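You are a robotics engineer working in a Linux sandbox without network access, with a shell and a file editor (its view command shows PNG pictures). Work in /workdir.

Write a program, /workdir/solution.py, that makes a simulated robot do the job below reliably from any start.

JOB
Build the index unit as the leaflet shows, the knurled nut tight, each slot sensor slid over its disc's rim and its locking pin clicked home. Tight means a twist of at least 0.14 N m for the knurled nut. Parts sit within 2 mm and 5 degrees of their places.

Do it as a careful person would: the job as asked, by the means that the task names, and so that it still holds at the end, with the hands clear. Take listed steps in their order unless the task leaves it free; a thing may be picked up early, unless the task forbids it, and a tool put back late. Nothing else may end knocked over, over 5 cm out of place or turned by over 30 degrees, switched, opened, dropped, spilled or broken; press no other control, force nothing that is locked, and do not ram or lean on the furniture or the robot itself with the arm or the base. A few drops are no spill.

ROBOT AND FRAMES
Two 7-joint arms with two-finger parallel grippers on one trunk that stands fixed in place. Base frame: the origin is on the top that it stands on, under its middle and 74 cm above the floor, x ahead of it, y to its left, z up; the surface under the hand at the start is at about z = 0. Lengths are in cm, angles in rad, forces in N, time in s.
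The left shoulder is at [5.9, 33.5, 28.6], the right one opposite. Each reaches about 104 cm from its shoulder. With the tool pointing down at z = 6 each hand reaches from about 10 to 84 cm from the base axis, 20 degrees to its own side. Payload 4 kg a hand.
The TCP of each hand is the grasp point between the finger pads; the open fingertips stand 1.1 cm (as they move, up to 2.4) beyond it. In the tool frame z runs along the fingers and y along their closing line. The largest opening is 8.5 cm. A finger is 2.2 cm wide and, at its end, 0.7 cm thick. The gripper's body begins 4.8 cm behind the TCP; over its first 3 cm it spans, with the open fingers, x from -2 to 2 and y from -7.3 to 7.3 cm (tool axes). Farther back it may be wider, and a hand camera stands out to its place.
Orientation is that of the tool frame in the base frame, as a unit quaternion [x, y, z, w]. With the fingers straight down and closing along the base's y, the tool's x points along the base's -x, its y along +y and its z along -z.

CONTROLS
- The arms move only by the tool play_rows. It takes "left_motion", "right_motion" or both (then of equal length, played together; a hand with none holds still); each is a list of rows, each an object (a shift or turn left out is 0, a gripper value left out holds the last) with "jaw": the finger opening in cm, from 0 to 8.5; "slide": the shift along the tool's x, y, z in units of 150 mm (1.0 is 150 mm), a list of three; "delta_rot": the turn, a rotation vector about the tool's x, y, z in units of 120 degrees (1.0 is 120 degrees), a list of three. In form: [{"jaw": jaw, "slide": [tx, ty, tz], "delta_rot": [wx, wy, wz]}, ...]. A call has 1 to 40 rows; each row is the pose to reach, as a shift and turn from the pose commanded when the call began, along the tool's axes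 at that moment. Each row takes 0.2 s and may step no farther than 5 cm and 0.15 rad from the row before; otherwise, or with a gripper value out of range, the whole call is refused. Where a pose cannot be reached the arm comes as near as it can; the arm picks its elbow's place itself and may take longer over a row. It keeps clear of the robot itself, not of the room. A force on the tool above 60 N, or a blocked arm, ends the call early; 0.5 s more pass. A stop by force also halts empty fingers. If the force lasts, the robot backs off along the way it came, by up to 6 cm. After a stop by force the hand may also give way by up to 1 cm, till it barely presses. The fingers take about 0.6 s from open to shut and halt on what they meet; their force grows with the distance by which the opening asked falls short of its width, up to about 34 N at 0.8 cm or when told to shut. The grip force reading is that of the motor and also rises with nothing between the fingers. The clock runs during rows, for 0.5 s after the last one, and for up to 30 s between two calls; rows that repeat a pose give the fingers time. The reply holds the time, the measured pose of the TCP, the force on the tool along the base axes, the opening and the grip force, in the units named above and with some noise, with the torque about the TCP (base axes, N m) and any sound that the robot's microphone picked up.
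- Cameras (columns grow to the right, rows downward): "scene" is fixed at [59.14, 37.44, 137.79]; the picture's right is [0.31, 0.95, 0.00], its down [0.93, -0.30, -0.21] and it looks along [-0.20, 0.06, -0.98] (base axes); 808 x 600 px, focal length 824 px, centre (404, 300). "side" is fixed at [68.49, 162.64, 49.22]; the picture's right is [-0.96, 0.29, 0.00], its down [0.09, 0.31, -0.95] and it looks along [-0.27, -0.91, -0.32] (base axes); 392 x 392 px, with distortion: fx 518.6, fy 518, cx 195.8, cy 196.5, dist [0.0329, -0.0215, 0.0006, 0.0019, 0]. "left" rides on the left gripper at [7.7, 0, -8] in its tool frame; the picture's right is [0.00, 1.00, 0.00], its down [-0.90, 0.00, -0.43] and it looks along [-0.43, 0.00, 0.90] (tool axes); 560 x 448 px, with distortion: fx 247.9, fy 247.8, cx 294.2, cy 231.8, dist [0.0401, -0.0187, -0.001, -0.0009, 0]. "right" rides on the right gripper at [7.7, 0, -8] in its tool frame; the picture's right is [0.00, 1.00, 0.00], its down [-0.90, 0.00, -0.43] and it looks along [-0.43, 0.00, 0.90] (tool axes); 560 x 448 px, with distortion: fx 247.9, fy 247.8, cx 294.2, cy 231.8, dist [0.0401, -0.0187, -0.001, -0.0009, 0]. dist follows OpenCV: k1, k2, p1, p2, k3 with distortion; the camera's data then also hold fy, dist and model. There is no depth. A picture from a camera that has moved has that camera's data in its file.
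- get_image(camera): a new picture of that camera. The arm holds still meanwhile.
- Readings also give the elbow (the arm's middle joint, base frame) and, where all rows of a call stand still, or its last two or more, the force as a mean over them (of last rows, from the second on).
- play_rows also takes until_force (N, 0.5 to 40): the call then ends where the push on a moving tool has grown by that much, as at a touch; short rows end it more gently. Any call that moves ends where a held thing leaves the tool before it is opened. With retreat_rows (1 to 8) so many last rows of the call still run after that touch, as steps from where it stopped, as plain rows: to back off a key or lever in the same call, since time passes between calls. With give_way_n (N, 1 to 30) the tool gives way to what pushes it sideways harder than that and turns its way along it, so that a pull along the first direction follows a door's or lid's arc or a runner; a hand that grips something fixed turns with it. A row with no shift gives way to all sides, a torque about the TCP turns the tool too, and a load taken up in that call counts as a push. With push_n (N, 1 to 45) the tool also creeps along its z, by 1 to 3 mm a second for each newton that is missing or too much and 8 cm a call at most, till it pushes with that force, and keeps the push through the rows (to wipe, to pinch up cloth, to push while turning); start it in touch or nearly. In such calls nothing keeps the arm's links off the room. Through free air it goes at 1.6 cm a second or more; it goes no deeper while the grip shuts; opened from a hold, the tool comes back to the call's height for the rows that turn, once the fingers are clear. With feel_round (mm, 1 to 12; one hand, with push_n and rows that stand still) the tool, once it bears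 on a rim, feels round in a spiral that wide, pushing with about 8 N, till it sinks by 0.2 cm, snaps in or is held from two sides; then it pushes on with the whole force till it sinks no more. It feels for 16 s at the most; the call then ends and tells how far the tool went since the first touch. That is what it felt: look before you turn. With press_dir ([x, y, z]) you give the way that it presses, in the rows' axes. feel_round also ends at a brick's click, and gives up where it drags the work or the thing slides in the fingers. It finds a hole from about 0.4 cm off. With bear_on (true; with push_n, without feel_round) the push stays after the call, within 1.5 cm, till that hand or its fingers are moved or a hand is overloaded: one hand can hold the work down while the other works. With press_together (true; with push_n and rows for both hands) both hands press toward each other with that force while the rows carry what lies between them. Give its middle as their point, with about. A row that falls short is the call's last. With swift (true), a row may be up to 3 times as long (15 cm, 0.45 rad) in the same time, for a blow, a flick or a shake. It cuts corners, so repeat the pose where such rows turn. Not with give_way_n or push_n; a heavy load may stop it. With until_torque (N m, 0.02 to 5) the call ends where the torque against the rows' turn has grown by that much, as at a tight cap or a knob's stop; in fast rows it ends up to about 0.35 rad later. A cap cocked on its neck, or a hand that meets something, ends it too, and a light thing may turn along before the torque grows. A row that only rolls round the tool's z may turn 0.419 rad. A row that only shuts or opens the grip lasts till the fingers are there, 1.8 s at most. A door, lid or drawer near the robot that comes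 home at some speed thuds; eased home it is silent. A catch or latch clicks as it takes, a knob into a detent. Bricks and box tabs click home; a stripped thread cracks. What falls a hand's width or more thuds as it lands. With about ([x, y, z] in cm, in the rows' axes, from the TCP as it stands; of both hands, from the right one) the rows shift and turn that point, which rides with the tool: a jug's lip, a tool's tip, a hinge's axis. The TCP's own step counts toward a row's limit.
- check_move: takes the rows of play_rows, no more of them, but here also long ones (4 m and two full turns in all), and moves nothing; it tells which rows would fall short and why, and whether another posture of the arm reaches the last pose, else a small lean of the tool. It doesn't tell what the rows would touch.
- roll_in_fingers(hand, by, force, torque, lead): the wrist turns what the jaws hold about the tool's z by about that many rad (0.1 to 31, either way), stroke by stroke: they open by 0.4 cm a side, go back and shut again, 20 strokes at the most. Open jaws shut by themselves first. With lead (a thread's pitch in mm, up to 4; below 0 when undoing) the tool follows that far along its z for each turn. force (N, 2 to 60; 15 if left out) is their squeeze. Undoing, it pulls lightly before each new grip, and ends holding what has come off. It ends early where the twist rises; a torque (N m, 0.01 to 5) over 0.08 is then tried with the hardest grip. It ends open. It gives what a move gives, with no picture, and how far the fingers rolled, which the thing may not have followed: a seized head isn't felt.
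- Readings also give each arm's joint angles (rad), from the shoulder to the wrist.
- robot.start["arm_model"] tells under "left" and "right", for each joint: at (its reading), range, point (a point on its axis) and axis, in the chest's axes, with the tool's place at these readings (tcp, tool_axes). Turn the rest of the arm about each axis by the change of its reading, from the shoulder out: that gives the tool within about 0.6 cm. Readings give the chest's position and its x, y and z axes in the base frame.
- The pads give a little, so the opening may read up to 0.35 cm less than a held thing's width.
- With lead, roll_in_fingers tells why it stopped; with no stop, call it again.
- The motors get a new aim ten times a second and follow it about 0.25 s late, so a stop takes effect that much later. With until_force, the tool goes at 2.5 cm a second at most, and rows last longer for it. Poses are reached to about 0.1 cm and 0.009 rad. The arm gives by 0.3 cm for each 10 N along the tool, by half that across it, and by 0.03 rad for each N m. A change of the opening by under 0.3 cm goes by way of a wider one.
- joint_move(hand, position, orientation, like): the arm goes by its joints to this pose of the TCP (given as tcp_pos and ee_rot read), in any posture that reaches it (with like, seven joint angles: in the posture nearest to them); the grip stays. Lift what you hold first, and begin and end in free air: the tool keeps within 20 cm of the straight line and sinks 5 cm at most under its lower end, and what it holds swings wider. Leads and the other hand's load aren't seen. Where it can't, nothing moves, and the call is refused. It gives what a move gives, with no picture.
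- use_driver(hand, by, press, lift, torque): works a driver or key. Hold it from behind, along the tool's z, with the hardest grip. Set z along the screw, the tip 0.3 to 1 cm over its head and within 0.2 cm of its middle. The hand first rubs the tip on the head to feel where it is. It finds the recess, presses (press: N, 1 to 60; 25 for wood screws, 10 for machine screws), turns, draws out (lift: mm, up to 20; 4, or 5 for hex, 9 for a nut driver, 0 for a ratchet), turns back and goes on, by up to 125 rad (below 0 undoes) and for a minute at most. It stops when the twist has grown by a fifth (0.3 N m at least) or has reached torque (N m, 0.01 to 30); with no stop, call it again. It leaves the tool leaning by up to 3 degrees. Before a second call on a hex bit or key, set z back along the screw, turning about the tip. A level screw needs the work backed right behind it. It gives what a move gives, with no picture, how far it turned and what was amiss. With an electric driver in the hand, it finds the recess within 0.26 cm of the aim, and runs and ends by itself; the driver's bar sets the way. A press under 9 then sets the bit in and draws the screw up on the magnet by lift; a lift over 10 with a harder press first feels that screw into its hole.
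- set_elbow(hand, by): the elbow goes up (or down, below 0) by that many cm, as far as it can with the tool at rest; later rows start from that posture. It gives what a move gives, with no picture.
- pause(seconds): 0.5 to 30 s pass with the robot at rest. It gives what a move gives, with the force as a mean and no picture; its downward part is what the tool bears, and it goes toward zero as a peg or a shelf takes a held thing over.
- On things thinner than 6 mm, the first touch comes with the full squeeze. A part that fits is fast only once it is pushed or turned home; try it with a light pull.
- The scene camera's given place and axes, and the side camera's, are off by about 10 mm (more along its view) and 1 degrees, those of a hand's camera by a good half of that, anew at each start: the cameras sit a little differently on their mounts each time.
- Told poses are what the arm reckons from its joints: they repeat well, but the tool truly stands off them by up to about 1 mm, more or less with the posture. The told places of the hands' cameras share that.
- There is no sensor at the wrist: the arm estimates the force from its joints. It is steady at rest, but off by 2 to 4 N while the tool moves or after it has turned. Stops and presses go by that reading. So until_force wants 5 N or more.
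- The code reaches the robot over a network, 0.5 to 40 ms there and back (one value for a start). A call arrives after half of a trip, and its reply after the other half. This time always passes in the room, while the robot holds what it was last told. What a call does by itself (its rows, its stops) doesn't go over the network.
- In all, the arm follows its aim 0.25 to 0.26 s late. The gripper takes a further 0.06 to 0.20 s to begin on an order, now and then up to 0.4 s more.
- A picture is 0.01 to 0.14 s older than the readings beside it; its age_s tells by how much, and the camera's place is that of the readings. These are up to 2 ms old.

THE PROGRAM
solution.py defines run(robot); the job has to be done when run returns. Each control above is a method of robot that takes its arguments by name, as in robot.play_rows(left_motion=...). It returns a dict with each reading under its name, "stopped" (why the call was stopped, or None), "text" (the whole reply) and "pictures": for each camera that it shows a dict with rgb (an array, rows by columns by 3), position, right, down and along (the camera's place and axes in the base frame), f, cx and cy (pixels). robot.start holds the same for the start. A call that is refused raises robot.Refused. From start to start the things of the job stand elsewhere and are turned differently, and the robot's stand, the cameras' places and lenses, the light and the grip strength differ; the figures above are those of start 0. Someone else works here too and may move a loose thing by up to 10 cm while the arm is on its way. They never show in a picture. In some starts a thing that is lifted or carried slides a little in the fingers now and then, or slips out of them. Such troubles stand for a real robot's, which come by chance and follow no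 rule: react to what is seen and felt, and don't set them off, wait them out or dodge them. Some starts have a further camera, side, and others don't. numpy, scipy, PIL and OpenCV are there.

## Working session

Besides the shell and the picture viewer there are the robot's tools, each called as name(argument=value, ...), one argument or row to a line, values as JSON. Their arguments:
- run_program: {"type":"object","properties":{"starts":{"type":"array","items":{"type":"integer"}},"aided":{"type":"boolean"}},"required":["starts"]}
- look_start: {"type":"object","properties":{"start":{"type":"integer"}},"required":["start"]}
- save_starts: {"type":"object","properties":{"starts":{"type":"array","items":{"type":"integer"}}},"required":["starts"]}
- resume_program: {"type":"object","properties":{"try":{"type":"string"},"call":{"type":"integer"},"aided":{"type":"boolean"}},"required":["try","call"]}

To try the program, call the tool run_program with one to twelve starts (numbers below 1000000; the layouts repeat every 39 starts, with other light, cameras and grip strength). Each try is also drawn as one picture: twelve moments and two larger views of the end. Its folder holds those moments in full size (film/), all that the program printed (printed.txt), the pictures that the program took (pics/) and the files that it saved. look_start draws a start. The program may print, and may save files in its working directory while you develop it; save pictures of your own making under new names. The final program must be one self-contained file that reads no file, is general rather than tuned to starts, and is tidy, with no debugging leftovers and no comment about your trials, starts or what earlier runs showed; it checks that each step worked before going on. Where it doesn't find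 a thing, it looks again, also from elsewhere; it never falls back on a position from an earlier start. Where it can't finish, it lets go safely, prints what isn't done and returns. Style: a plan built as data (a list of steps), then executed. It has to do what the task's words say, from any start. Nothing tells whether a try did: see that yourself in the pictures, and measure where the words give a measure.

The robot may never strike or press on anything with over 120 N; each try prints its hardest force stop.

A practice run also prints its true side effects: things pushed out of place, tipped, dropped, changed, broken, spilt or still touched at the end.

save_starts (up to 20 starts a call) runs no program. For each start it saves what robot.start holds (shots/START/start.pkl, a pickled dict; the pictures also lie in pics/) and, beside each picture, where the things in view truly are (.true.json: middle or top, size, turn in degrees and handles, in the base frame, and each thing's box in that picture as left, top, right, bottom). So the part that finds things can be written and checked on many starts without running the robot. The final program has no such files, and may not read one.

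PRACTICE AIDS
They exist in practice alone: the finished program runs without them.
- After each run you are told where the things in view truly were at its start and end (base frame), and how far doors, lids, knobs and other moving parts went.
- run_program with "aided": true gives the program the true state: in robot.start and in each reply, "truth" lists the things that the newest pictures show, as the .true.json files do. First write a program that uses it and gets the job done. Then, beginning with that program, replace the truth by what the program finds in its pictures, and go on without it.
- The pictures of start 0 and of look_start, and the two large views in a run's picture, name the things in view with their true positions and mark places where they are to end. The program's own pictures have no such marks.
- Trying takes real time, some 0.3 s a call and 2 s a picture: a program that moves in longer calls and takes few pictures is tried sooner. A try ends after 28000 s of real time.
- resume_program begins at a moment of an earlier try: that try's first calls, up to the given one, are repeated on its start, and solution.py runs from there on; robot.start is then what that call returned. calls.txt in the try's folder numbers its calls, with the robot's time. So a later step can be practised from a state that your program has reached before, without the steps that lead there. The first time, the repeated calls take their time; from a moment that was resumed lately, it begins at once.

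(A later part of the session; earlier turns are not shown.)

```bash
cd /workdir && cat src/30_vision.py
```

```text
# ------------------------------------------------------------------ vision

TOLD_MOUNT = pose(7.7, 0, -8, pitch=-25.46) @ pose(yaw=90)
TABLE_COLOUR = np.array([172, 166, 150])
STAY = np.zeros((1, 3))


class Camera(NamedTuple):
    """The hand camera's place on the tool, its colour gains, and a margin round the fingers (px)."""
    mount: np.ndarray = TOLD_MOUNT
    gains: np.ndarray = np.ones(3)
    margin: int = 20


def ramp(values, zero, one):
    return np.clip((values - zero) / (one - zero), 0, 1)


def blur(image, sigma):
    return cv2.GaussianBlur(image, (0, 0), sigma)


def sample(image, pixels, interpolation=cv2.INTER_LINEAR):
    """The image's values at an array of pixels; zero outside it."""
    count = pixels.size // 2
    table = np.resize(np.float32(pixels), (count // 64 + 1, 64, 2))
    values = cv2.remap(image, table, None, interpolation).reshape(-1, *image.shape[2:])
    return values[:count].reshape(*pixels.shape[:-1], *image.shape[2:])


def paint_maps(image, scale):
    """For each paint, how much each pixel looks like it, from 0 to 1; scale is in px per cm."""
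    hue, saturation, value = cv2.split(cv2.cvtColor(image, cv2.COLOR_RGB2HSV))
    coarse = cv2.resize(image, None, fx=1 / scale, fy=1 / scale, interpolation=cv2.INTER_AREA)
    around = cv2.resize(cv2.medianBlur(cv2.convertScaleAbs(coarse), 11), image.shape[1::-1])

    def tint(middle, width, pale):
        return ramp(np.abs(wrap(hue - middle)), width + 6, width) * ramp(saturation, pale, pale + 0.15)

    return dict(red=tint(355, 15, 0.2), orange=tint(23, 8, 0.4), gold=tint(48, 10, 0.25),
                green=tint(130, 35, 0.25), blue=tint(218, 15, 0.4), dark=ramp(value, 130, 80),
                black=0.6 * ramp(value, 70, 45) + 0.4 * ramp(value, 160, 110) * ramp(saturation, 0.5, 0.35),
                steel=ramp(np.abs(image - around).max(2), 5, 30) * ramp(saturation, 0.4, 0.25) * ramp(value, 35, 55))


def edge_field(image):
    """Squared gradients with their angle doubled, so that both polarities add up."""
    image = blur(image, 0.6)
    across, down = cv2.Scharr(image, -1, 1, 0) / 32, cv2.Scharr(image, -1, 0, 1) / 32
    return np.dstack([np.mean(across ** 2 - down ** 2, 2), np.mean(2 * across * down, 2)])


class View:
    """A picture of the hand's camera, and where the tool stood for it."""

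    FAINT_EDGE = 12

    def __init__(self, picture, tool, jaw, camera):
        self.picture, self.tool, self.jaw, self.camera = picture, tool, jaw, tool @ camera.mount
        image = np.float32(picture['rgb'] * camera.gains)
        paints = paint_maps(image, picture['f'] / max(self.camera[2, 3], 10))
        self.paints = {paint: np.uint8(255 * shares) for paint, shares in paints.items()}
        self.edges = edge_field(image)
        self.clear_edges = self.edges / (np.linalg.norm(self.edges, axis=2)[..., None] + self.FAINT_EDGE)
        self.open = np.ones(picture['rgb'].shape[:2], np.uint8)
        for corners in fingers(jaw) + [PALM]:
            cv2.fillConvexPoly(self.open, cv2.convexHull(np.int32(self.pixels(tool, corners))), 0)
        self.open = cv2.erode(self.open, None, iterations=camera.margin)

    def project(self, points):
        """Pixels of points that are given in the camera's frame."""
        lens = self.picture
        k1, k2, p1, p2, k3 = lens.get('dist', [0] * 5)
        x, y = np.moveaxis(points[..., :2] / np.maximum(points[..., 2:], 1), -1, 0)
        square = np.minimum(x * x + y * y, 2.5)
        gain = 1 + square * (k1 + square * (k2 + square * k3)) + 2 * (p1 * y + p2 * x)
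        return np.stack([lens['cx'] + lens['f'] * (x * gain + p2 * square),
                         lens['cy'] + lens.get('fy', lens['f']) * (y * gain + p1 * square)], -1)

    def pixels(self, frame, points):
        return self.project(apply(inverse(self.camera) @ frame, points))

    def paint_at(self, paint, points):
        return sample(self.paints[paint], self.pixels(np.eye(4), points)) / 255

    def sees(self, points, blockers=()):
        seen = sample(self.open, self.pixels(np.eye(4), points), cv2.INTER_NEAREST) > 0
        for shape, frame in blockers:
            seen[seen] = ~shape.hides(apply(inverse(frame), points[seen]), (inverse(frame) @ self.camera)[:3, 3])
        return seen

    def outline(self, shape, frame, blockers=()):
        """The shape's edge points in view, their pixels and the edges' normals in the picture."""
        points, ways = shape.outline((inverse(frame) @ self.camera)[:3, 3])
        seen = self.sees(apply(frame, points), blockers)
        pixels = self.pixels(frame, points[seen])
        runs = self.pixels(frame, points[seen] + 0.01 * ways[seen]) - pixels
        return points[seen], pixels, np.arctan2(runs[:, 0], -runs[:, 1])

    def find_edges(self, pixels, normals, reach):
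        """How far along each normal the picture's edge lies, and how clear it is."""
        steps = np.linspace(-reach, reach, 21)
        around = pixels[:, None] + steps[:, None] * unit(normals)[:, None]
        energy = np.sum(sample(self.edges, around, cv2.INTER_CUBIC) * unit(2 * normals)[:, None], 2)
        before, here, after = energy[:, :-2], energy[:, 1:-1], energy[:, 2:]
        peaks = np.where((here > before) & (here > after) & (here > 0), here, 0)
        best = np.argmax(peaks ** 0.25 * np.exp(-(steps[1:-1] / reach) ** 2), 1)
        before, here, after, peak = [table[np.arange(len(best)), best] for table in (before, here, after, peaks)]
        nudge = np.clip((after - before) / (2 * np.maximum(2 * here - before - after, 1e-6)), -1, 1)
        return steps[best + 1] + nudge * reach / 10, peak / (peak + self.FAINT_EDGE)


def edge_scores(shape, frame, views, moves=STAY, blockers=()):
    """The share of the outline that the pictures bear out, for each small move of the shape."""
    total, count = np.zeros(len(moves)), 5
    for view in views:
        points, _, normals = view.outline(shape, frame, blockers)
        pixels = view.pixels(np.eye(4), apply(frame, points) + moves[:, None])
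        total += np.sum(sample(view.clear_edges, pixels) * unit(2 * normals), (1, 2))
        count += len(points)
    return total / count


def paint_scores(shape, frame, views, moves=STAY, blockers=()):
    """How well the shape's painted faces show their paints, for each small move of the shape."""
    product = 1
    for prism in shape.painted:
        total, count, face = np.full(len(moves), 0.5), 1, apply(frame, prism.face)
        for view in views:
            seen = face[view.sees(face, blockers if prism.solid else [*blockers, (shape, frame)])]
            total += view.paint_at(prism.paint, seen + moves[:, None]).sum(1)
            count += len(seen)
        product *= total / count
    return product ** (1 / len(shape.painted))


def adjust(shape, views, placing, spread, reaches=(4, 2.5, 1.5), blockers=()):
    """Fit the numbers in placing(numbers, view), the shape's pose, to the pictures' edges."""
    spread = np.array(spread, float)
    scaled = np.zeros(len(spread))
    for reach in reaches:
        matches = []
        for view in views:
            points, pixels, normals = view.outline(shape, placing(scaled * spread, view), blockers)
            if len(points):
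                offsets, weights = view.find_edges(pixels, normals, reach)
                matches.append((view, points, unit(normals), np.sum(pixels * unit(normals), 1) + offsets, weights))

        def misfits(trial):
            rows = [trial]
            for view, points, normals, targets, weights in matches:
                error = np.sum(view.pixels(placing(trial * spread, view), points) * normals, 1) - targets
                rows.append(weights * error / np.sqrt(1 + (3 * error / reach) ** 2))
            return np.concatenate(rows)

        scaled = least_squares(misfits, scaled, method='lm', max_nfev=12 * len(spread)).x
    return scaled * spread


def paint_from_above(paint, points, views, blockers):
    total, weight = 0, 0.3
    for view in views:
        seen = view.sees(points, blockers) / (1 + np.sum((points - view.camera[:3, 3]) ** 2, 1) / 50 ** 2)
        total += seen * view.paint_at(paint, points)
        weight += seen
    return np.float32(total / weight)


def spots(prism, rest, views, area, blockers):
    """Places where the pictures agree on a round patch like this prism, the clearest first."""
    step = 0.4
    axes = [np.arange(low, high, step) for low, high in area]
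    layer = grid(*axes, apply(rest, prism.middle)[2:])
    sigma = 0.75 * prism.offsets.mean() / step
    image = blur(paint_from_above(prism.paint, layer, views, blockers).reshape(len(axes[0]), -1), sigma)
    xx, xy, yy = [cv2.Sobel(image, -1, 2 - down, down) for down in range(3)]
    patch = -(xx + yy + 0.7 * np.hypot(xx - yy, 2 * xy)) * sigma ** 2 / 4
    peaks = np.flatnonzero((patch == cv2.dilate(patch, None, iterations=2)) & (patch > 0.05))
    return layer[peaks[np.argsort(-patch.flat[peaks])]]


def nearest_views(views, point, blockers):
    seeing = [view for view in views if view.sees(point[None], blockers)[0]]
    return sorted(seeing, key=lambda view: np.linalg.norm(view.camera[:3, 3] - point))[:4]


def settle(shape, frame, views, blockers=(), reaches=(2.5, 1.5), rise=0.05, tipping=False):
    """The frame, shifted and turned on the table, or tipped too, till it fits the pictures best."""
    middle = apply(frame, shape.middle)

    def placing(numbers, view=None):
        return pose(*middle + numbers[:3], *numbers[3:]) @ shift(-middle) @ frame

    return placing(adjust(shape, views, placing, [0.5, 0.5, rise, 4] + [10, 10] * tipping, reaches, blockers))


def likeness(shape, frame, views, blockers=()):
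    return (edge_scores(shape, frame, views, STAY, blockers) * paint_scores(shape, frame, views, STAY, blockers) ** 0.5)[0]


def best_fit(shape, frames, moves, views, blockers=()):
    scores = np.array([edge_scores(shape, frame, views, moves, blockers) for frame in frames])
    frame, move = np.unravel_index(scores.argmax(), scores.shape)
    return shift(moves[move]) @ frames[frame]


def clearance(points, things):
    return np.min([shape.distance(apply(inverse(frame), points)) for shape, frame in things], 0)


def by_paint(shape, rest, turns, views, area, blockers):
    """Rough frames of the shape, resting so, on the patches of its paint."""
    moves = grid(*[np.linspace(-0.8, 0.8, 9)] * 2, [0])
    about_spot = shift(-apply(rest, shape.painted[0].middle)) @ rest
    for spot in spots(shape.painted[0], rest, views, area, blockers)[:12]:
        near = nearest_views(views, spot, blockers)[:3]
        frames = np.array([pose(*spot, 360 * turn / turns) @ about_spot for turn in range(turns)])
        paints = np.array([paint_scores(shape, frame, near, moves[::2]).max() for frame in frames])
        if near and paints.max() > 0.15:
            yield best_fit(shape, frames[paints > 0.75 * paints.max()], moves, near, blockers)


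def by_edges(shape, rest, turns, views, area, blockers):
    """Rough frames of the shape, resting so: the best in each tile of the area, at each turn."""
    size = 5 if turns == 1 else 10
    moves = grid(*[np.arange(-size / 2, size / 2, 0.25)] * 2, [0])
    middle = apply(rest, shape.middle)
    for tile in grid(*[np.arange(low + size / 2, high, size) for low, high in area], middle[2:]):
        near = nearest_views(views, tile, blockers)[:3]
        for turn in range(turns * bool(near)):
            yield best_fit(shape, [pose(*tile, 360 * turn / turns) @ shift(-middle) @ rest], moves, near, blockers)


def can_rest(shape, frame, known):
    """Whether the shape is borne by the table or a known thing there, and is not inside one."""
    points = apply(frame, shape.points)
    room = np.minimum(clearance(points, known), points[:, 2])
    return room.min() < 0.5 and np.mean(room < -0.35) < 0.03 and clearance(apply(frame, [shape.middle]), known)[0] > 0.1


def sightings(shape, views, area, known, levels=(0,)):
    """Where the shape may be in that area, apart from the known things: (likeness, frame), the best first."""
    blockers = [(other, frame) for other, frame in known if other in (EASEL, ARM_BASE, TRUNK)]

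    def near(frame):
        return nearest_views(views, apply(frame, shape.middle), blockers)

    def score(frame):
        return likeness(shape, frame, near(frame), blockers) * min(len(near(frame)) / 2, 1)

    rough = []
    for rest, turns in shape.rests:
        plain = shape.painted[0].paint == 'steel' or lean(rest) > 0 and not shape.painted[0].solid
        if not (plain and lean(rest) > 0 and np.ptp(area[0]) > 15):
            for level in levels:
                rough += (by_edges if plain else by_paint)(shape, raised(rest, level), turns, views, area, blockers)
    found = []
    for frame in sorted((frame for frame in rough if can_rest(shape, frame, known)), key=score)[-12:]:
        frame = settle(shape, frame, near(frame), blockers)
        found.append((score(frame) * (0.85 if lean(frame) > 1 else 1), frame))
        if any(levels):
            frame = settle(shape, frame, near(frame), blockers, (8, 5, 3, 1.5), rise=0.5, tipping=True)
            found.append((0.75 * score(frame) * can_rest(shape, frame, known), frame))
    return sorted(found, key=lambda sighting: -sighting[0])


def find_turn(shape, frame, views, blockers=()):
    """The frame of a round thing, turned till its flat or notch fits the pictures."""
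    frames = [frame @ pose(yaw=yaw) for yaw in range(360)]
    scores = [edge_scores(shape, frame, views, STAY, blockers)[0] for frame in frames]
    return frames[gaussian_filter1d(scores, 3, mode='wrap').argmax()]


def find_notch(frame, views, blockers):
    """The home disc's frame, turned to where its rim changes shade; dark things may show through the notch."""
    ring, total = apply(frame, at_height(2.45 * unit(np.radians(np.arange(-90, 270))), 0.2)), 0
    for view in views:
        shade = np.log(sample(view.picture['rgb'], view.pixels(np.eye(4), ring)).mean(1) + 10)
        total += view.sees(ring, blockers) * np.minimum(np.abs(shade - median_filter(shade, 61, mode='wrap')), 0.6)
    return frame @ pose(yaw=gaussian_filter1d(total, 6, mode='wrap').argmax())


def find_leaflet(views, plate):
    """The leaflet leans somewhere behind the plate and roughly faces it."""
    frames = [plate @ pose(0, 18, 0.4, yaw, roll=60) for yaw in np.arange(-35, 35, 0.7)]
    near = nearest_views(views, apply(plate, [0, 22, 10]), ())
    frame = best_fit(LEAFLET, frames, np.outer(np.arange(-12, 15, 0.25), plate[:3, 1]), near)
    frame = best_fit(LEAFLET, [frame], np.outer(np.arange(-25, 25, 0.2), frame[:3, 0]), near)
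    frame = settle(LEAFLET, frame, near)
    return edge_scores(LEAFLET, frame, near)[0], frame


def calibrate(views, plate):
    """From pictures of the plate: the camera's true place on the hand, and the plate's frame."""
    spread = np.array([0.6, 0.6, 1, 0.01, 0.01, 0.01, 2, 2, 0.05, 3])
    moves = grid(*[np.linspace(-2.5, 2.5, 25)] * 2, [0])
    marks = grid([-2, 2], [-2, 2], [1.2])
    views = [view for view in views if view.sees(apply(plate, marks)).all()]
    fits = {}
    for view in views:
        frame = best_fit(PLATE, [plate @ pose(z=z, yaw=yaw) for z, yaw in grid([-1, 0, 1], [-2, 0, 2])], moves, [view])
        frame = settle(PLATE, frame, [view], rise=1)
        if edge_scores(PLATE, frame, [view])[0] > 0.5:
            fits[view] = view.pixels(frame, marks)

    def placing(numbers, view):
        return view.camera @ inverse(view.tool @ TOLD_MOUNT @ twist(numbers[:6])) @ plate @ pose(*numbers[6:])

    def misfits(numbers):
        errors = [view.pixels(placing(numbers, view), marks) - pixels for view, pixels in fits.items()]
        return np.r_[np.ravel(errors), numbers / spread]

    rough = least_squares(misfits, 0 * spread, x_scale=spread, loss='soft_l1').x
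    fine = rough + adjust(PLATE, views, lambda numbers, view: placing(rough + numbers, view), spread, (3, 2, 1.5))
    plate = plate @ pose(*fine[6:])
    table = apply(plate, at_height(circle(11), 0))
    colours = [sample(view.picture['rgb'], view.pixels(np.eye(4), table))[view.sees(table)] for view in views]
    gains = TABLE_COLOUR / np.median(np.vstack(colours), 0)
    return Camera(TOLD_MOUNT @ twist(fine[:6]), gains, 3), pose(*plate[:2, 3], 0, heading(plate[:, 0]))


def held_pose(shape, hold, view):
    """The pose of a held thing in the tool's frame, after it may have slid or swung in the fingers."""
    pads = pose(z=fingertip(view.jaw) - 0.6)
    slides = np.outer(np.arange(-0.9, 0.3, 0.03), [0, 0, 1])
    hold = inverse(view.tool) @ best_fit(shape, [view.tool @ hold], slides, [view])

    def placing(numbers, _=None):
        x, z, swing = numbers
        return raised(view.tool @ pads @ pose(x, pitch=swing) @ inverse(pads) @ hold, z)

    return inverse(view.tool) @ placing(adjust(shape, [view], placing, [0.01, 0.3, 1], (3, 1.5)))
```

```bash
cd /workdir && cat src/40_chain.py src/50_arm.py src/60_bench.py
```

```text
# -------------------------------------------------------------- kinematics

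class Chain:
    """Forward and inverse kinematics of one arm, from the model that the robot tells."""

    LIMIT_MARGINS = np.array([0.1, 0.1, 0.1, 0.04, 0.1, 0.05, 0.3])

    def __init__(self, start, side):
        model = start['arm_model'][side]
        chest = shift(start['chest position'])
        chest[:3, :3] = np.transpose(start['chest axes'])
        tool = shift(model['tcp'])
        tool[:3, :3] = Rotation.from_matrix(np.transpose(model['tool_axes'])).as_matrix()
        self.tool = chest @ tool
        self.at = np.array(model['at'])
        self.axes = np.array(model['axis']) @ chest[:3, :3].T
        self.points = apply(chest, model['point'])
        self.low = np.array(model['range'])[:, 0] + self.LIMIT_MARGINS
        self.high = np.array(model['range'])[:, 1] - self.LIMIT_MARGINS
        self.shoulder = np.r_[self.points[0, :2], self.points[1, 2]]
        ends = [self.shoulder, self.points[3], self.points[5], self.tool[:3, 3]]
        self.upper, self.fore, self.hand = np.linalg.norm(np.diff(ends, axis=0), axis=1)

    def forward(self, joints):
        """The tool's pose and its Jacobian."""
        moved, axes, points = np.eye(4), [], []
        for axis, point, angle in zip(self.axes, self.points, joints - self.at):
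            axes.append(moved[:3, :3] @ axis)
            points.append(apply(moved, point))
            moved = moved @ twist(np.r_[point, axis * angle]) @ shift(-point)
        tool = moved @ self.tool
        return tool, np.hstack([np.cross(axes, tool[:3, 3] - points), axes]).T

    def wrist(self, tool):
        return tool[:3, 3] - self.hand * tool[:3, 2] - self.shoulder

    def elbow_bend(self, tool):
        span = np.sum(self.wrist(tool) ** 2) - self.upper ** 2 - self.fore ** 2
        return np.arccos(np.clip(span / (2 * self.upper * self.fore), -1, 1))

    def spans(self, tool):
        return 0.3 < self.elbow_bend(tool) < self.high[3]

    def posture(self, goal):
        """Rough joint angles for a tool pose, elbow up and wrist unflipped."""
        wrist, bend = self.wrist(goal), self.elbow_bend(goal)
        reach = np.hypot(*wrist[:2])
        upper = np.arctan2(reach, wrist[2]) - np.arctan2(
            self.fore * np.sin(bend), self.upper + self.fore * np.cos(bend))
        fingers = np.pi - np.arctan2(goal[:2, 2] @ wrist[:2] / reach, -goal[2, 2])
        swing = np.radians(heading(wrist)) * self.axes[0, 2]
        joints = np.array([swing, upper, 0, bend, 0, fingers - upper - bend, 0])
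        joints[6] = np.radians(heading((inverse(self.forward(joints)[0]) @ goal)[:, 0]))
        return joints

    def solve(self, goal, near=None):
        """Joint angles for a tool pose, near the given ones or else elbow up; None if there are none."""
        if not self.spans(goal):
            return None
        joints = self.posture(goal) if near is None else near
        scale = np.array([1, 1, 1, 30, 30, 30])
        for _ in range(25):
            joints = np.clip(joints, self.low, self.high)
            tool, jacobian = self.forward(joints)
            error = np.r_[goal[:3, 3] - tool[:3, 3], untwist(goal @ inverse(tool))[3:]] * scale
            if np.linalg.norm(error) < 0.05:
                return joints
            step = np.zeros(7)
            for _ in range(2):
                free = jacobian * scale[:, None] * np.where(step < 0, joints > self.low, (joints < self.high) | (step == 0))
                step = free.T @ np.linalg.solve(free @ free.T + 4 * np.eye(6), error)
            joints = joints + step / max(1, np.abs(step).max() / 0.3)
        return None


# --------------------------------------------------------------------- arm

class Trouble(Exception):
    """Something did not go as planned."""


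class OutOfReach(Trouble):
    """The arm cannot get to a pose."""


class Stuck(Exception):
    """There is no way to go on."""


class Arm:
    """One arm. It keeps its aim, the pose last commanded, since rows count from there."""

    def __init__(self, robot, side):
        self.robot, self.side, self.chain = robot, side, Chain(robot.start, side)
        self.reply = robot.start
        self.aim = self.tool()
        self.sounds = ''

    def reading(self, name):
        return self.reply[f'{self.side}_{name}']

    def tool(self):
        return twist(np.r_[self.reading('tcp_pos'), Rotation.from_quat(self.reading('ee_rot')).as_rotvec()])

    def jaw(self):
        return self.reading('gripper_width')

    def joints(self):
        return np.array(self.reading('joint angles'))

    def call(self, control, goal, **arguments):
        """Runs a control that is to end at goal; tells whether it ran to its end."""
        try:
            self.reply = control(**arguments)
        except self.robot.Refused as refusal:
            raise OutOfReach(f'a move was refused: {refusal}') from refusal
        self.sounds += str(self.reply.get('heard', ''))
        short = any('out of reach' in key for key in self.reply) and 'by' not in arguments
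        self.aim = self.tool() if short or self.reply['stopped'] else goal
        if short:
            raise OutOfReach('the arm fell short of a pose')
        return not self.reply['stopped']

    def play(self, poses, jaw=None, **stops):
        """Goes through the poses; tells whether it got to the last."""
        for first in range(0, len(poses), 20):
            part = poses[first:first + 20]
            steps = [untwist(inverse(self.aim) @ goal) for goal in part]
            rows = [dict(slide=list(step[:3] / 15), delta_rot=list(step[3:] / np.radians(120))) for step in steps]
            if jaw is not None:
                rows[0]['jaw'] = float(jaw)
            if not self.call(self.robot.play_rows, part[-1], **{f'{self.side}_motion': rows}, **stops):
                return False
        return True

    def line(self, goal, pace=2.0, **options):
        step = untwist(inverse(self.aim) @ goal)
        count = int(max(np.linalg.norm(step[:3]) / pace, np.linalg.norm(step[3:]) / 0.1)) + 1
        return self.play([self.aim @ twist(step * (row + 1) / count) for row in range(count)], **options)

    def go_straight(self, goal):
        return apart(self.aim, goal) < 0.01 or self.line(goal)

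    def lift(self, height, pace=1.0):
        """Goes up; a stop as the fingers come clear of something is no reason to stay."""
        goal = raised(self.aim, height)
        if not self.line(goal, pace):
            self.line(goal, pace)

    def turn(self, centre, angle, sink=0.0, pace=8.0, **options):
        """Turns about the upright line through centre, sinking as a screw does."""
        shares = np.linspace(0, 1, int(abs(angle) / pace) + 2)[1:]
        return self.play([raised(turned(self.aim, centre, angle * s), -sink * s) for s in shares], **options)

    def grip(self, jaw):
        self.play([self.aim], jaw)

    def swing(self, joints, goal=None):
        goal = self.chain.forward(joints)[0] if goal is None else goal
        turn = Rotation.from_matrix(goal[:3, :3]).as_quat()
        return self.call(self.robot.joint_move, goal, hand=self.side, position=list(goal[:3, 3]),
                         orientation=list(turn), like=list(joints))

    def lift_elbow(self):
        self.call(self.robot.set_elbow, self.aim, hand=self.side, by=30)

    def view(self, camera):
        picture = self.robot.get_image(camera=self.side)['pictures'][self.side]
        axes = Rotation.from_matrix(np.c_[picture['right'], picture['down'], picture['along']])
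        tool = twist(np.r_[self.reading('tcp_pos'), axes.as_rotvec()])
        tool[:3, :3] = tool[:3, :3] @ TOLD_MOUNT[:3, :3].T
        return View(picture, tool, self.jaw(), camera)


# ------------------------------------------------------------------- bench

TABLE = [(-8, 80), (-4, 85)]
# Where the hand stands to look over the table: bearing and distance from its shoulder.
SURVEY = [(55, 48), (25, 48), (-5, 48), (-35, 40), (-70, 28), (-105, 19), (-30, 24), (15, 24), (55, 24)]
SURVEY_HEIGHT = 33
LEVERS = [40, 40, 20, 30, 15, 15, 6]  # about how far the hand goes for one rad of each joint
# Looks at the plate that calibrate the camera: yaw from the wrist's middle, tilt, sight, distance.
CALIBRATION = [(130, 0, 10, 24), (130, -30, 28, 19), (60, 25, 5, 19), (45, 0, 25, 18), (0, -30, 28, 19),
               (0, 25, 5, 19), (-45, 0, 0, 18), (-60, 25, 5, 19), (-130, -30, 28, 19), (-130, 0, 25, 18)]


def around(frame, reach):
    return [(middle - reach, middle + reach) for middle in frame[:2, 3]]


class Bench:
    """What stands on the table, and how the working arm looks at it and gets round it."""

    def __init__(self, arm):
        self.arm, self.chain = arm, arm.chain
        self.camera = Camera()
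        x, y, _ = arm.chain.shoulder
        self.things = {'left base': (ARM_BASE, pose(x, y)), 'right base': (ARM_BASE, pose(x, -y)),
                       'trunk': (TRUNK, pose())}
        self.load = np.zeros((0, 4))
        self.shunned = []  # poses that the arm did not get to
        self.refused = []  # swings that it did not take on, as their first and last joint angles

    def frame(self, name):
        return self.things[name][1]

    def others(self, name):
        return [thing for other, thing in self.things.items() if other != name]

    def easy_yaw(self, point):
        """The hand's yaw at that point with the wrist in the middle of its range."""
        return heading(self.chain.shoulder - point[:3])

    def gaps(self, tool, jaw, floor=0.0):
        """The room that the hand and its load have to spare, toward each thing and the floor."""
        points, margins = np.hsplit(np.vstack([hand_points(round(jaw, 1)), self.load]), [3])
        distances = [shape.distance(apply(inverse(frame) @ tool, points)) for shape, frame in self.things.values()]
        return (np.array(distances + [apply(tool, points)[:, 2] - floor]) - margins.T).min(1)

    def strain(self, tool, jaw, heights):
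        """How awkward it is to hold the hand at those heights above the pose; infinite if it can't be."""
        poses = [raised(tool, height) for height in heights]
        shunned = any(np.allclose(tool[:2], bad[:2], atol=[0.2, 0.2, 0.1, 1]) for bad in self.shunned)
        if shunned or not all(map(self.chain.spans, poses)):
            return np.inf
        gaps = np.min([self.gaps(goal, jaw) for goal in poses], 0)
        if gaps.min() < 0 or self.chain.solve(poses[-1]) is None or (joints := self.chain.solve(tool)) is None:
            return np.inf
        return 3 * np.sum(np.maximum(1 - gaps / 1.5, 0) ** 2) + 0.05 * joints[6] ** 2

    def leg(self, start, joints, goal, room):
        """The lowest way up, over and down to goal with that much room: poses, and the joints of its swing."""
        for height in range(int(min(start[2, 3], goal[2, 3])), 50, 3):
            up, over = [raised(end, max(0, height - end[2, 3])) for end in (start, goal)]
            first = joints if height <= start[2, 3] and joints is not None else self.chain.solve(up, joints)
            last = self.chain.solve(over)
            if first is None or last is None or any(np.allclose([first, last], bad, atol=0.5) for bad in self.refused):
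                continue
            way = np.linspace(first, last, int(np.abs((last - first) * LEVERS).max()) + 2)
            floor = 8 if apart(up, over) > 12 else 0
            tools = (self.chain.forward(angles)[0] for angles in np.roll(way, 1, 0))
            if all(self.gaps(tool, self.arm.jaw(), floor).min() > room for tool in tools):
                return up, over, goal, way
        return None

    def route(self, goal):
        """The legs of a way to goal, by way of a lookout if there is no straight one; None if there is no way."""
        start, joints = self.arm.aim, self.arm.joints()
        bearings = sorted(range(-160, 61, 20), key=lambda angle: abs(angle - heading(self.chain.wrist(goal))))
        hubs = [self.lookout(bearing, distance, yaw, height) for distance, height in ((23, 21), (17, SURVEY_HEIGHT))
                for bearing, yaw in grid(bearings, [-90, 90])]
        for room in 1.2, 0.5, 0.1:
            if leg := self.leg(start, joints, goal, room):
                return [leg]
            for hub in hubs:
                if (second := self.leg(hub, None, goal, room)) and (first := self.leg(start, joints, hub, room)):
                    return [first, second]
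        return None

    def follow(self, up, over, down, way):
        """Goes along a leg; tells whether the arm took it on."""
        arm = self.arm
        swings = [(way[len(way) // 2], None)] * int(np.ptp(way, axis=0)[:6].max() > 1.2) + [(way[-1], over)]
        try:
            if arm.go_straight(up) and all(arm.swing(*swing) for swing in swings) and arm.go_straight(down):
                return True
        except OutOfReach:
            self.refused.append(way[[0, -1]])
            return False
        raise Trouble(f'the arm was stopped on its way: {arm.reply["stopped"]}')

    def travel(self, goal):
        for _ in range(5):
            legs = self.route(goal)
            if legs is None:
                break
            if all(self.follow(*leg) for leg in legs):
                return
        self.shunned.append(goal)
        raise OutOfReach('there is no free way')

    def view(self):
        return self.arm.view(self.camera)

    def view_from(self, tool):
        self.travel(tool)
        return self.view()

    def vantage(self, point, yaw, tilt, sight, distance):
        """The tool's pose that has the point that far from the camera, sight degrees toward the fingers."""
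        seen = shift(self.camera.mount[:3, 3]) @ pose(pitch=-sight) @ pose(z=distance)
        return tool_pose(point, self.easy_yaw(point) + yaw, tilt) @ shift(-seen[:3, 3])

    def can_stand(self, tool):
        return all(self.strain(tool, jaw, (0, 3, 8)) < 0.7 for jaw in (2.5, 5.4, self.arm.jaw()))

    def views_over(self, point, distance, wanted_yaw=0):
        """A pair of pictures from above the point, side by side."""
        yaws = sorted(range(-150, 151, 30), key=lambda yaw: abs(yaw - wanted_yaw))
        for extra, aside, tilt, yaw in grid([0, 3, 7, 12], [0, -4, 4], [0, 12, -20, 25, -35], yaws):
            middle = self.vantage(point, yaw, tilt, np.clip(5 - tilt, -5, 30), distance + extra)
            tools = [middle @ pose(y=aside + side) for side in (-5, 5)]
            if all(map(self.can_stand, tools)):
                return [self.view_from(tool) for tool in tools]
        raise OutOfReach('there is no room to look')

    def lookout(self, bearing, distance, yaw=-90, height=SURVEY_HEIGHT):
        return tool_pose(apply(pose(*self.chain.shoulder[:2], height, bearing), [distance, 0, 0]), bearing + yaw)

    def survey(self):
        return [self.view_from(self.lookout(*place)) for place in SURVEY]

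    def sightings(self, name, shape, views, area):
        """Where the views may show the thing: on the table or, unless it is plainly there, on top of something."""
        others = self.others(name)
        found = sightings(shape, views, area, others)
        if found and found[0][0] > 0.5:
            return found
        tops = [frame[2, 3] + prism.high for other, frame in others if lean(frame) < 10 for prism in other.solids]
        levels = [level for level in 0.65 * np.unique(np.round(np.array(tops) / 0.65)) if 0 < level < 11]
        return sightings(shape, views, area, others, [0, *levels])

    def shows(self, name, view):
        """Whether the view has the thing where it is thought to be."""
        (shape, frame), others = self.things[name], self.others(name)
        seen = settle(shape, frame, [view], others, (4, 2.5, 1.5))
        return apart(seen, frame) < 0.4 and edge_scores(shape, seen, [view], STAY, others)[0] > 0.22

    def is_gone(self, name, view):
        """Whether the view has the thing's place in sight, and not the thing."""
        shape, frame = self.things[name]
        in_sight = view.sees(apply(frame, shape.points), self.others(name)).mean() > 0.8
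        return in_sight and apart(frame, view.camera) < 30 and not self.shows(name, view)

    def learn(self, views, plate, survey):
        """Calibrates on these views of the plate, then finds the leaflet; gives the survey, corrected."""
        self.camera, plate = calibrate(views, plate)
        survey = [View(view.picture, view.tool, view.jaw, self.camera) for view in survey]
        score, leaflet = find_leaflet(survey, plate)
        if score < 0.3:
            raise Trouble('the leaflet was not made out')
        self.things.update(plate=(PLATE, plate), leaflet=(EASEL, leaflet))
        return survey

    def get_bearings(self, parts):
        """Finds the plate, calibrates the camera on it and notes where all else stands."""
        survey = self.survey()
        found = sightings(PLATE, survey, TABLE, self.others('plate'))
        if not found or found[0][0] < 0.12:
            raise Trouble('the plate was not found')
        self.learn(survey, found[0][1], survey)
        tools = [self.vantage(self.frame('plate')[:3, 3], *look) for look in CALIBRATION]
        close = [self.view_from(tool) for tool in tools if self.can_stand(tool)]
        survey = self.learn(close + survey, self.frame('plate'), survey)
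        for name, shape in [('board', BOARD)] + [(part.name, part.shape) for part in parts]:
            self.things.pop(name, None)
            for _, frame in sightings(shape, survey, TABLE, self.others(name))[:1]:
                self.things[name] = shape, frame
```

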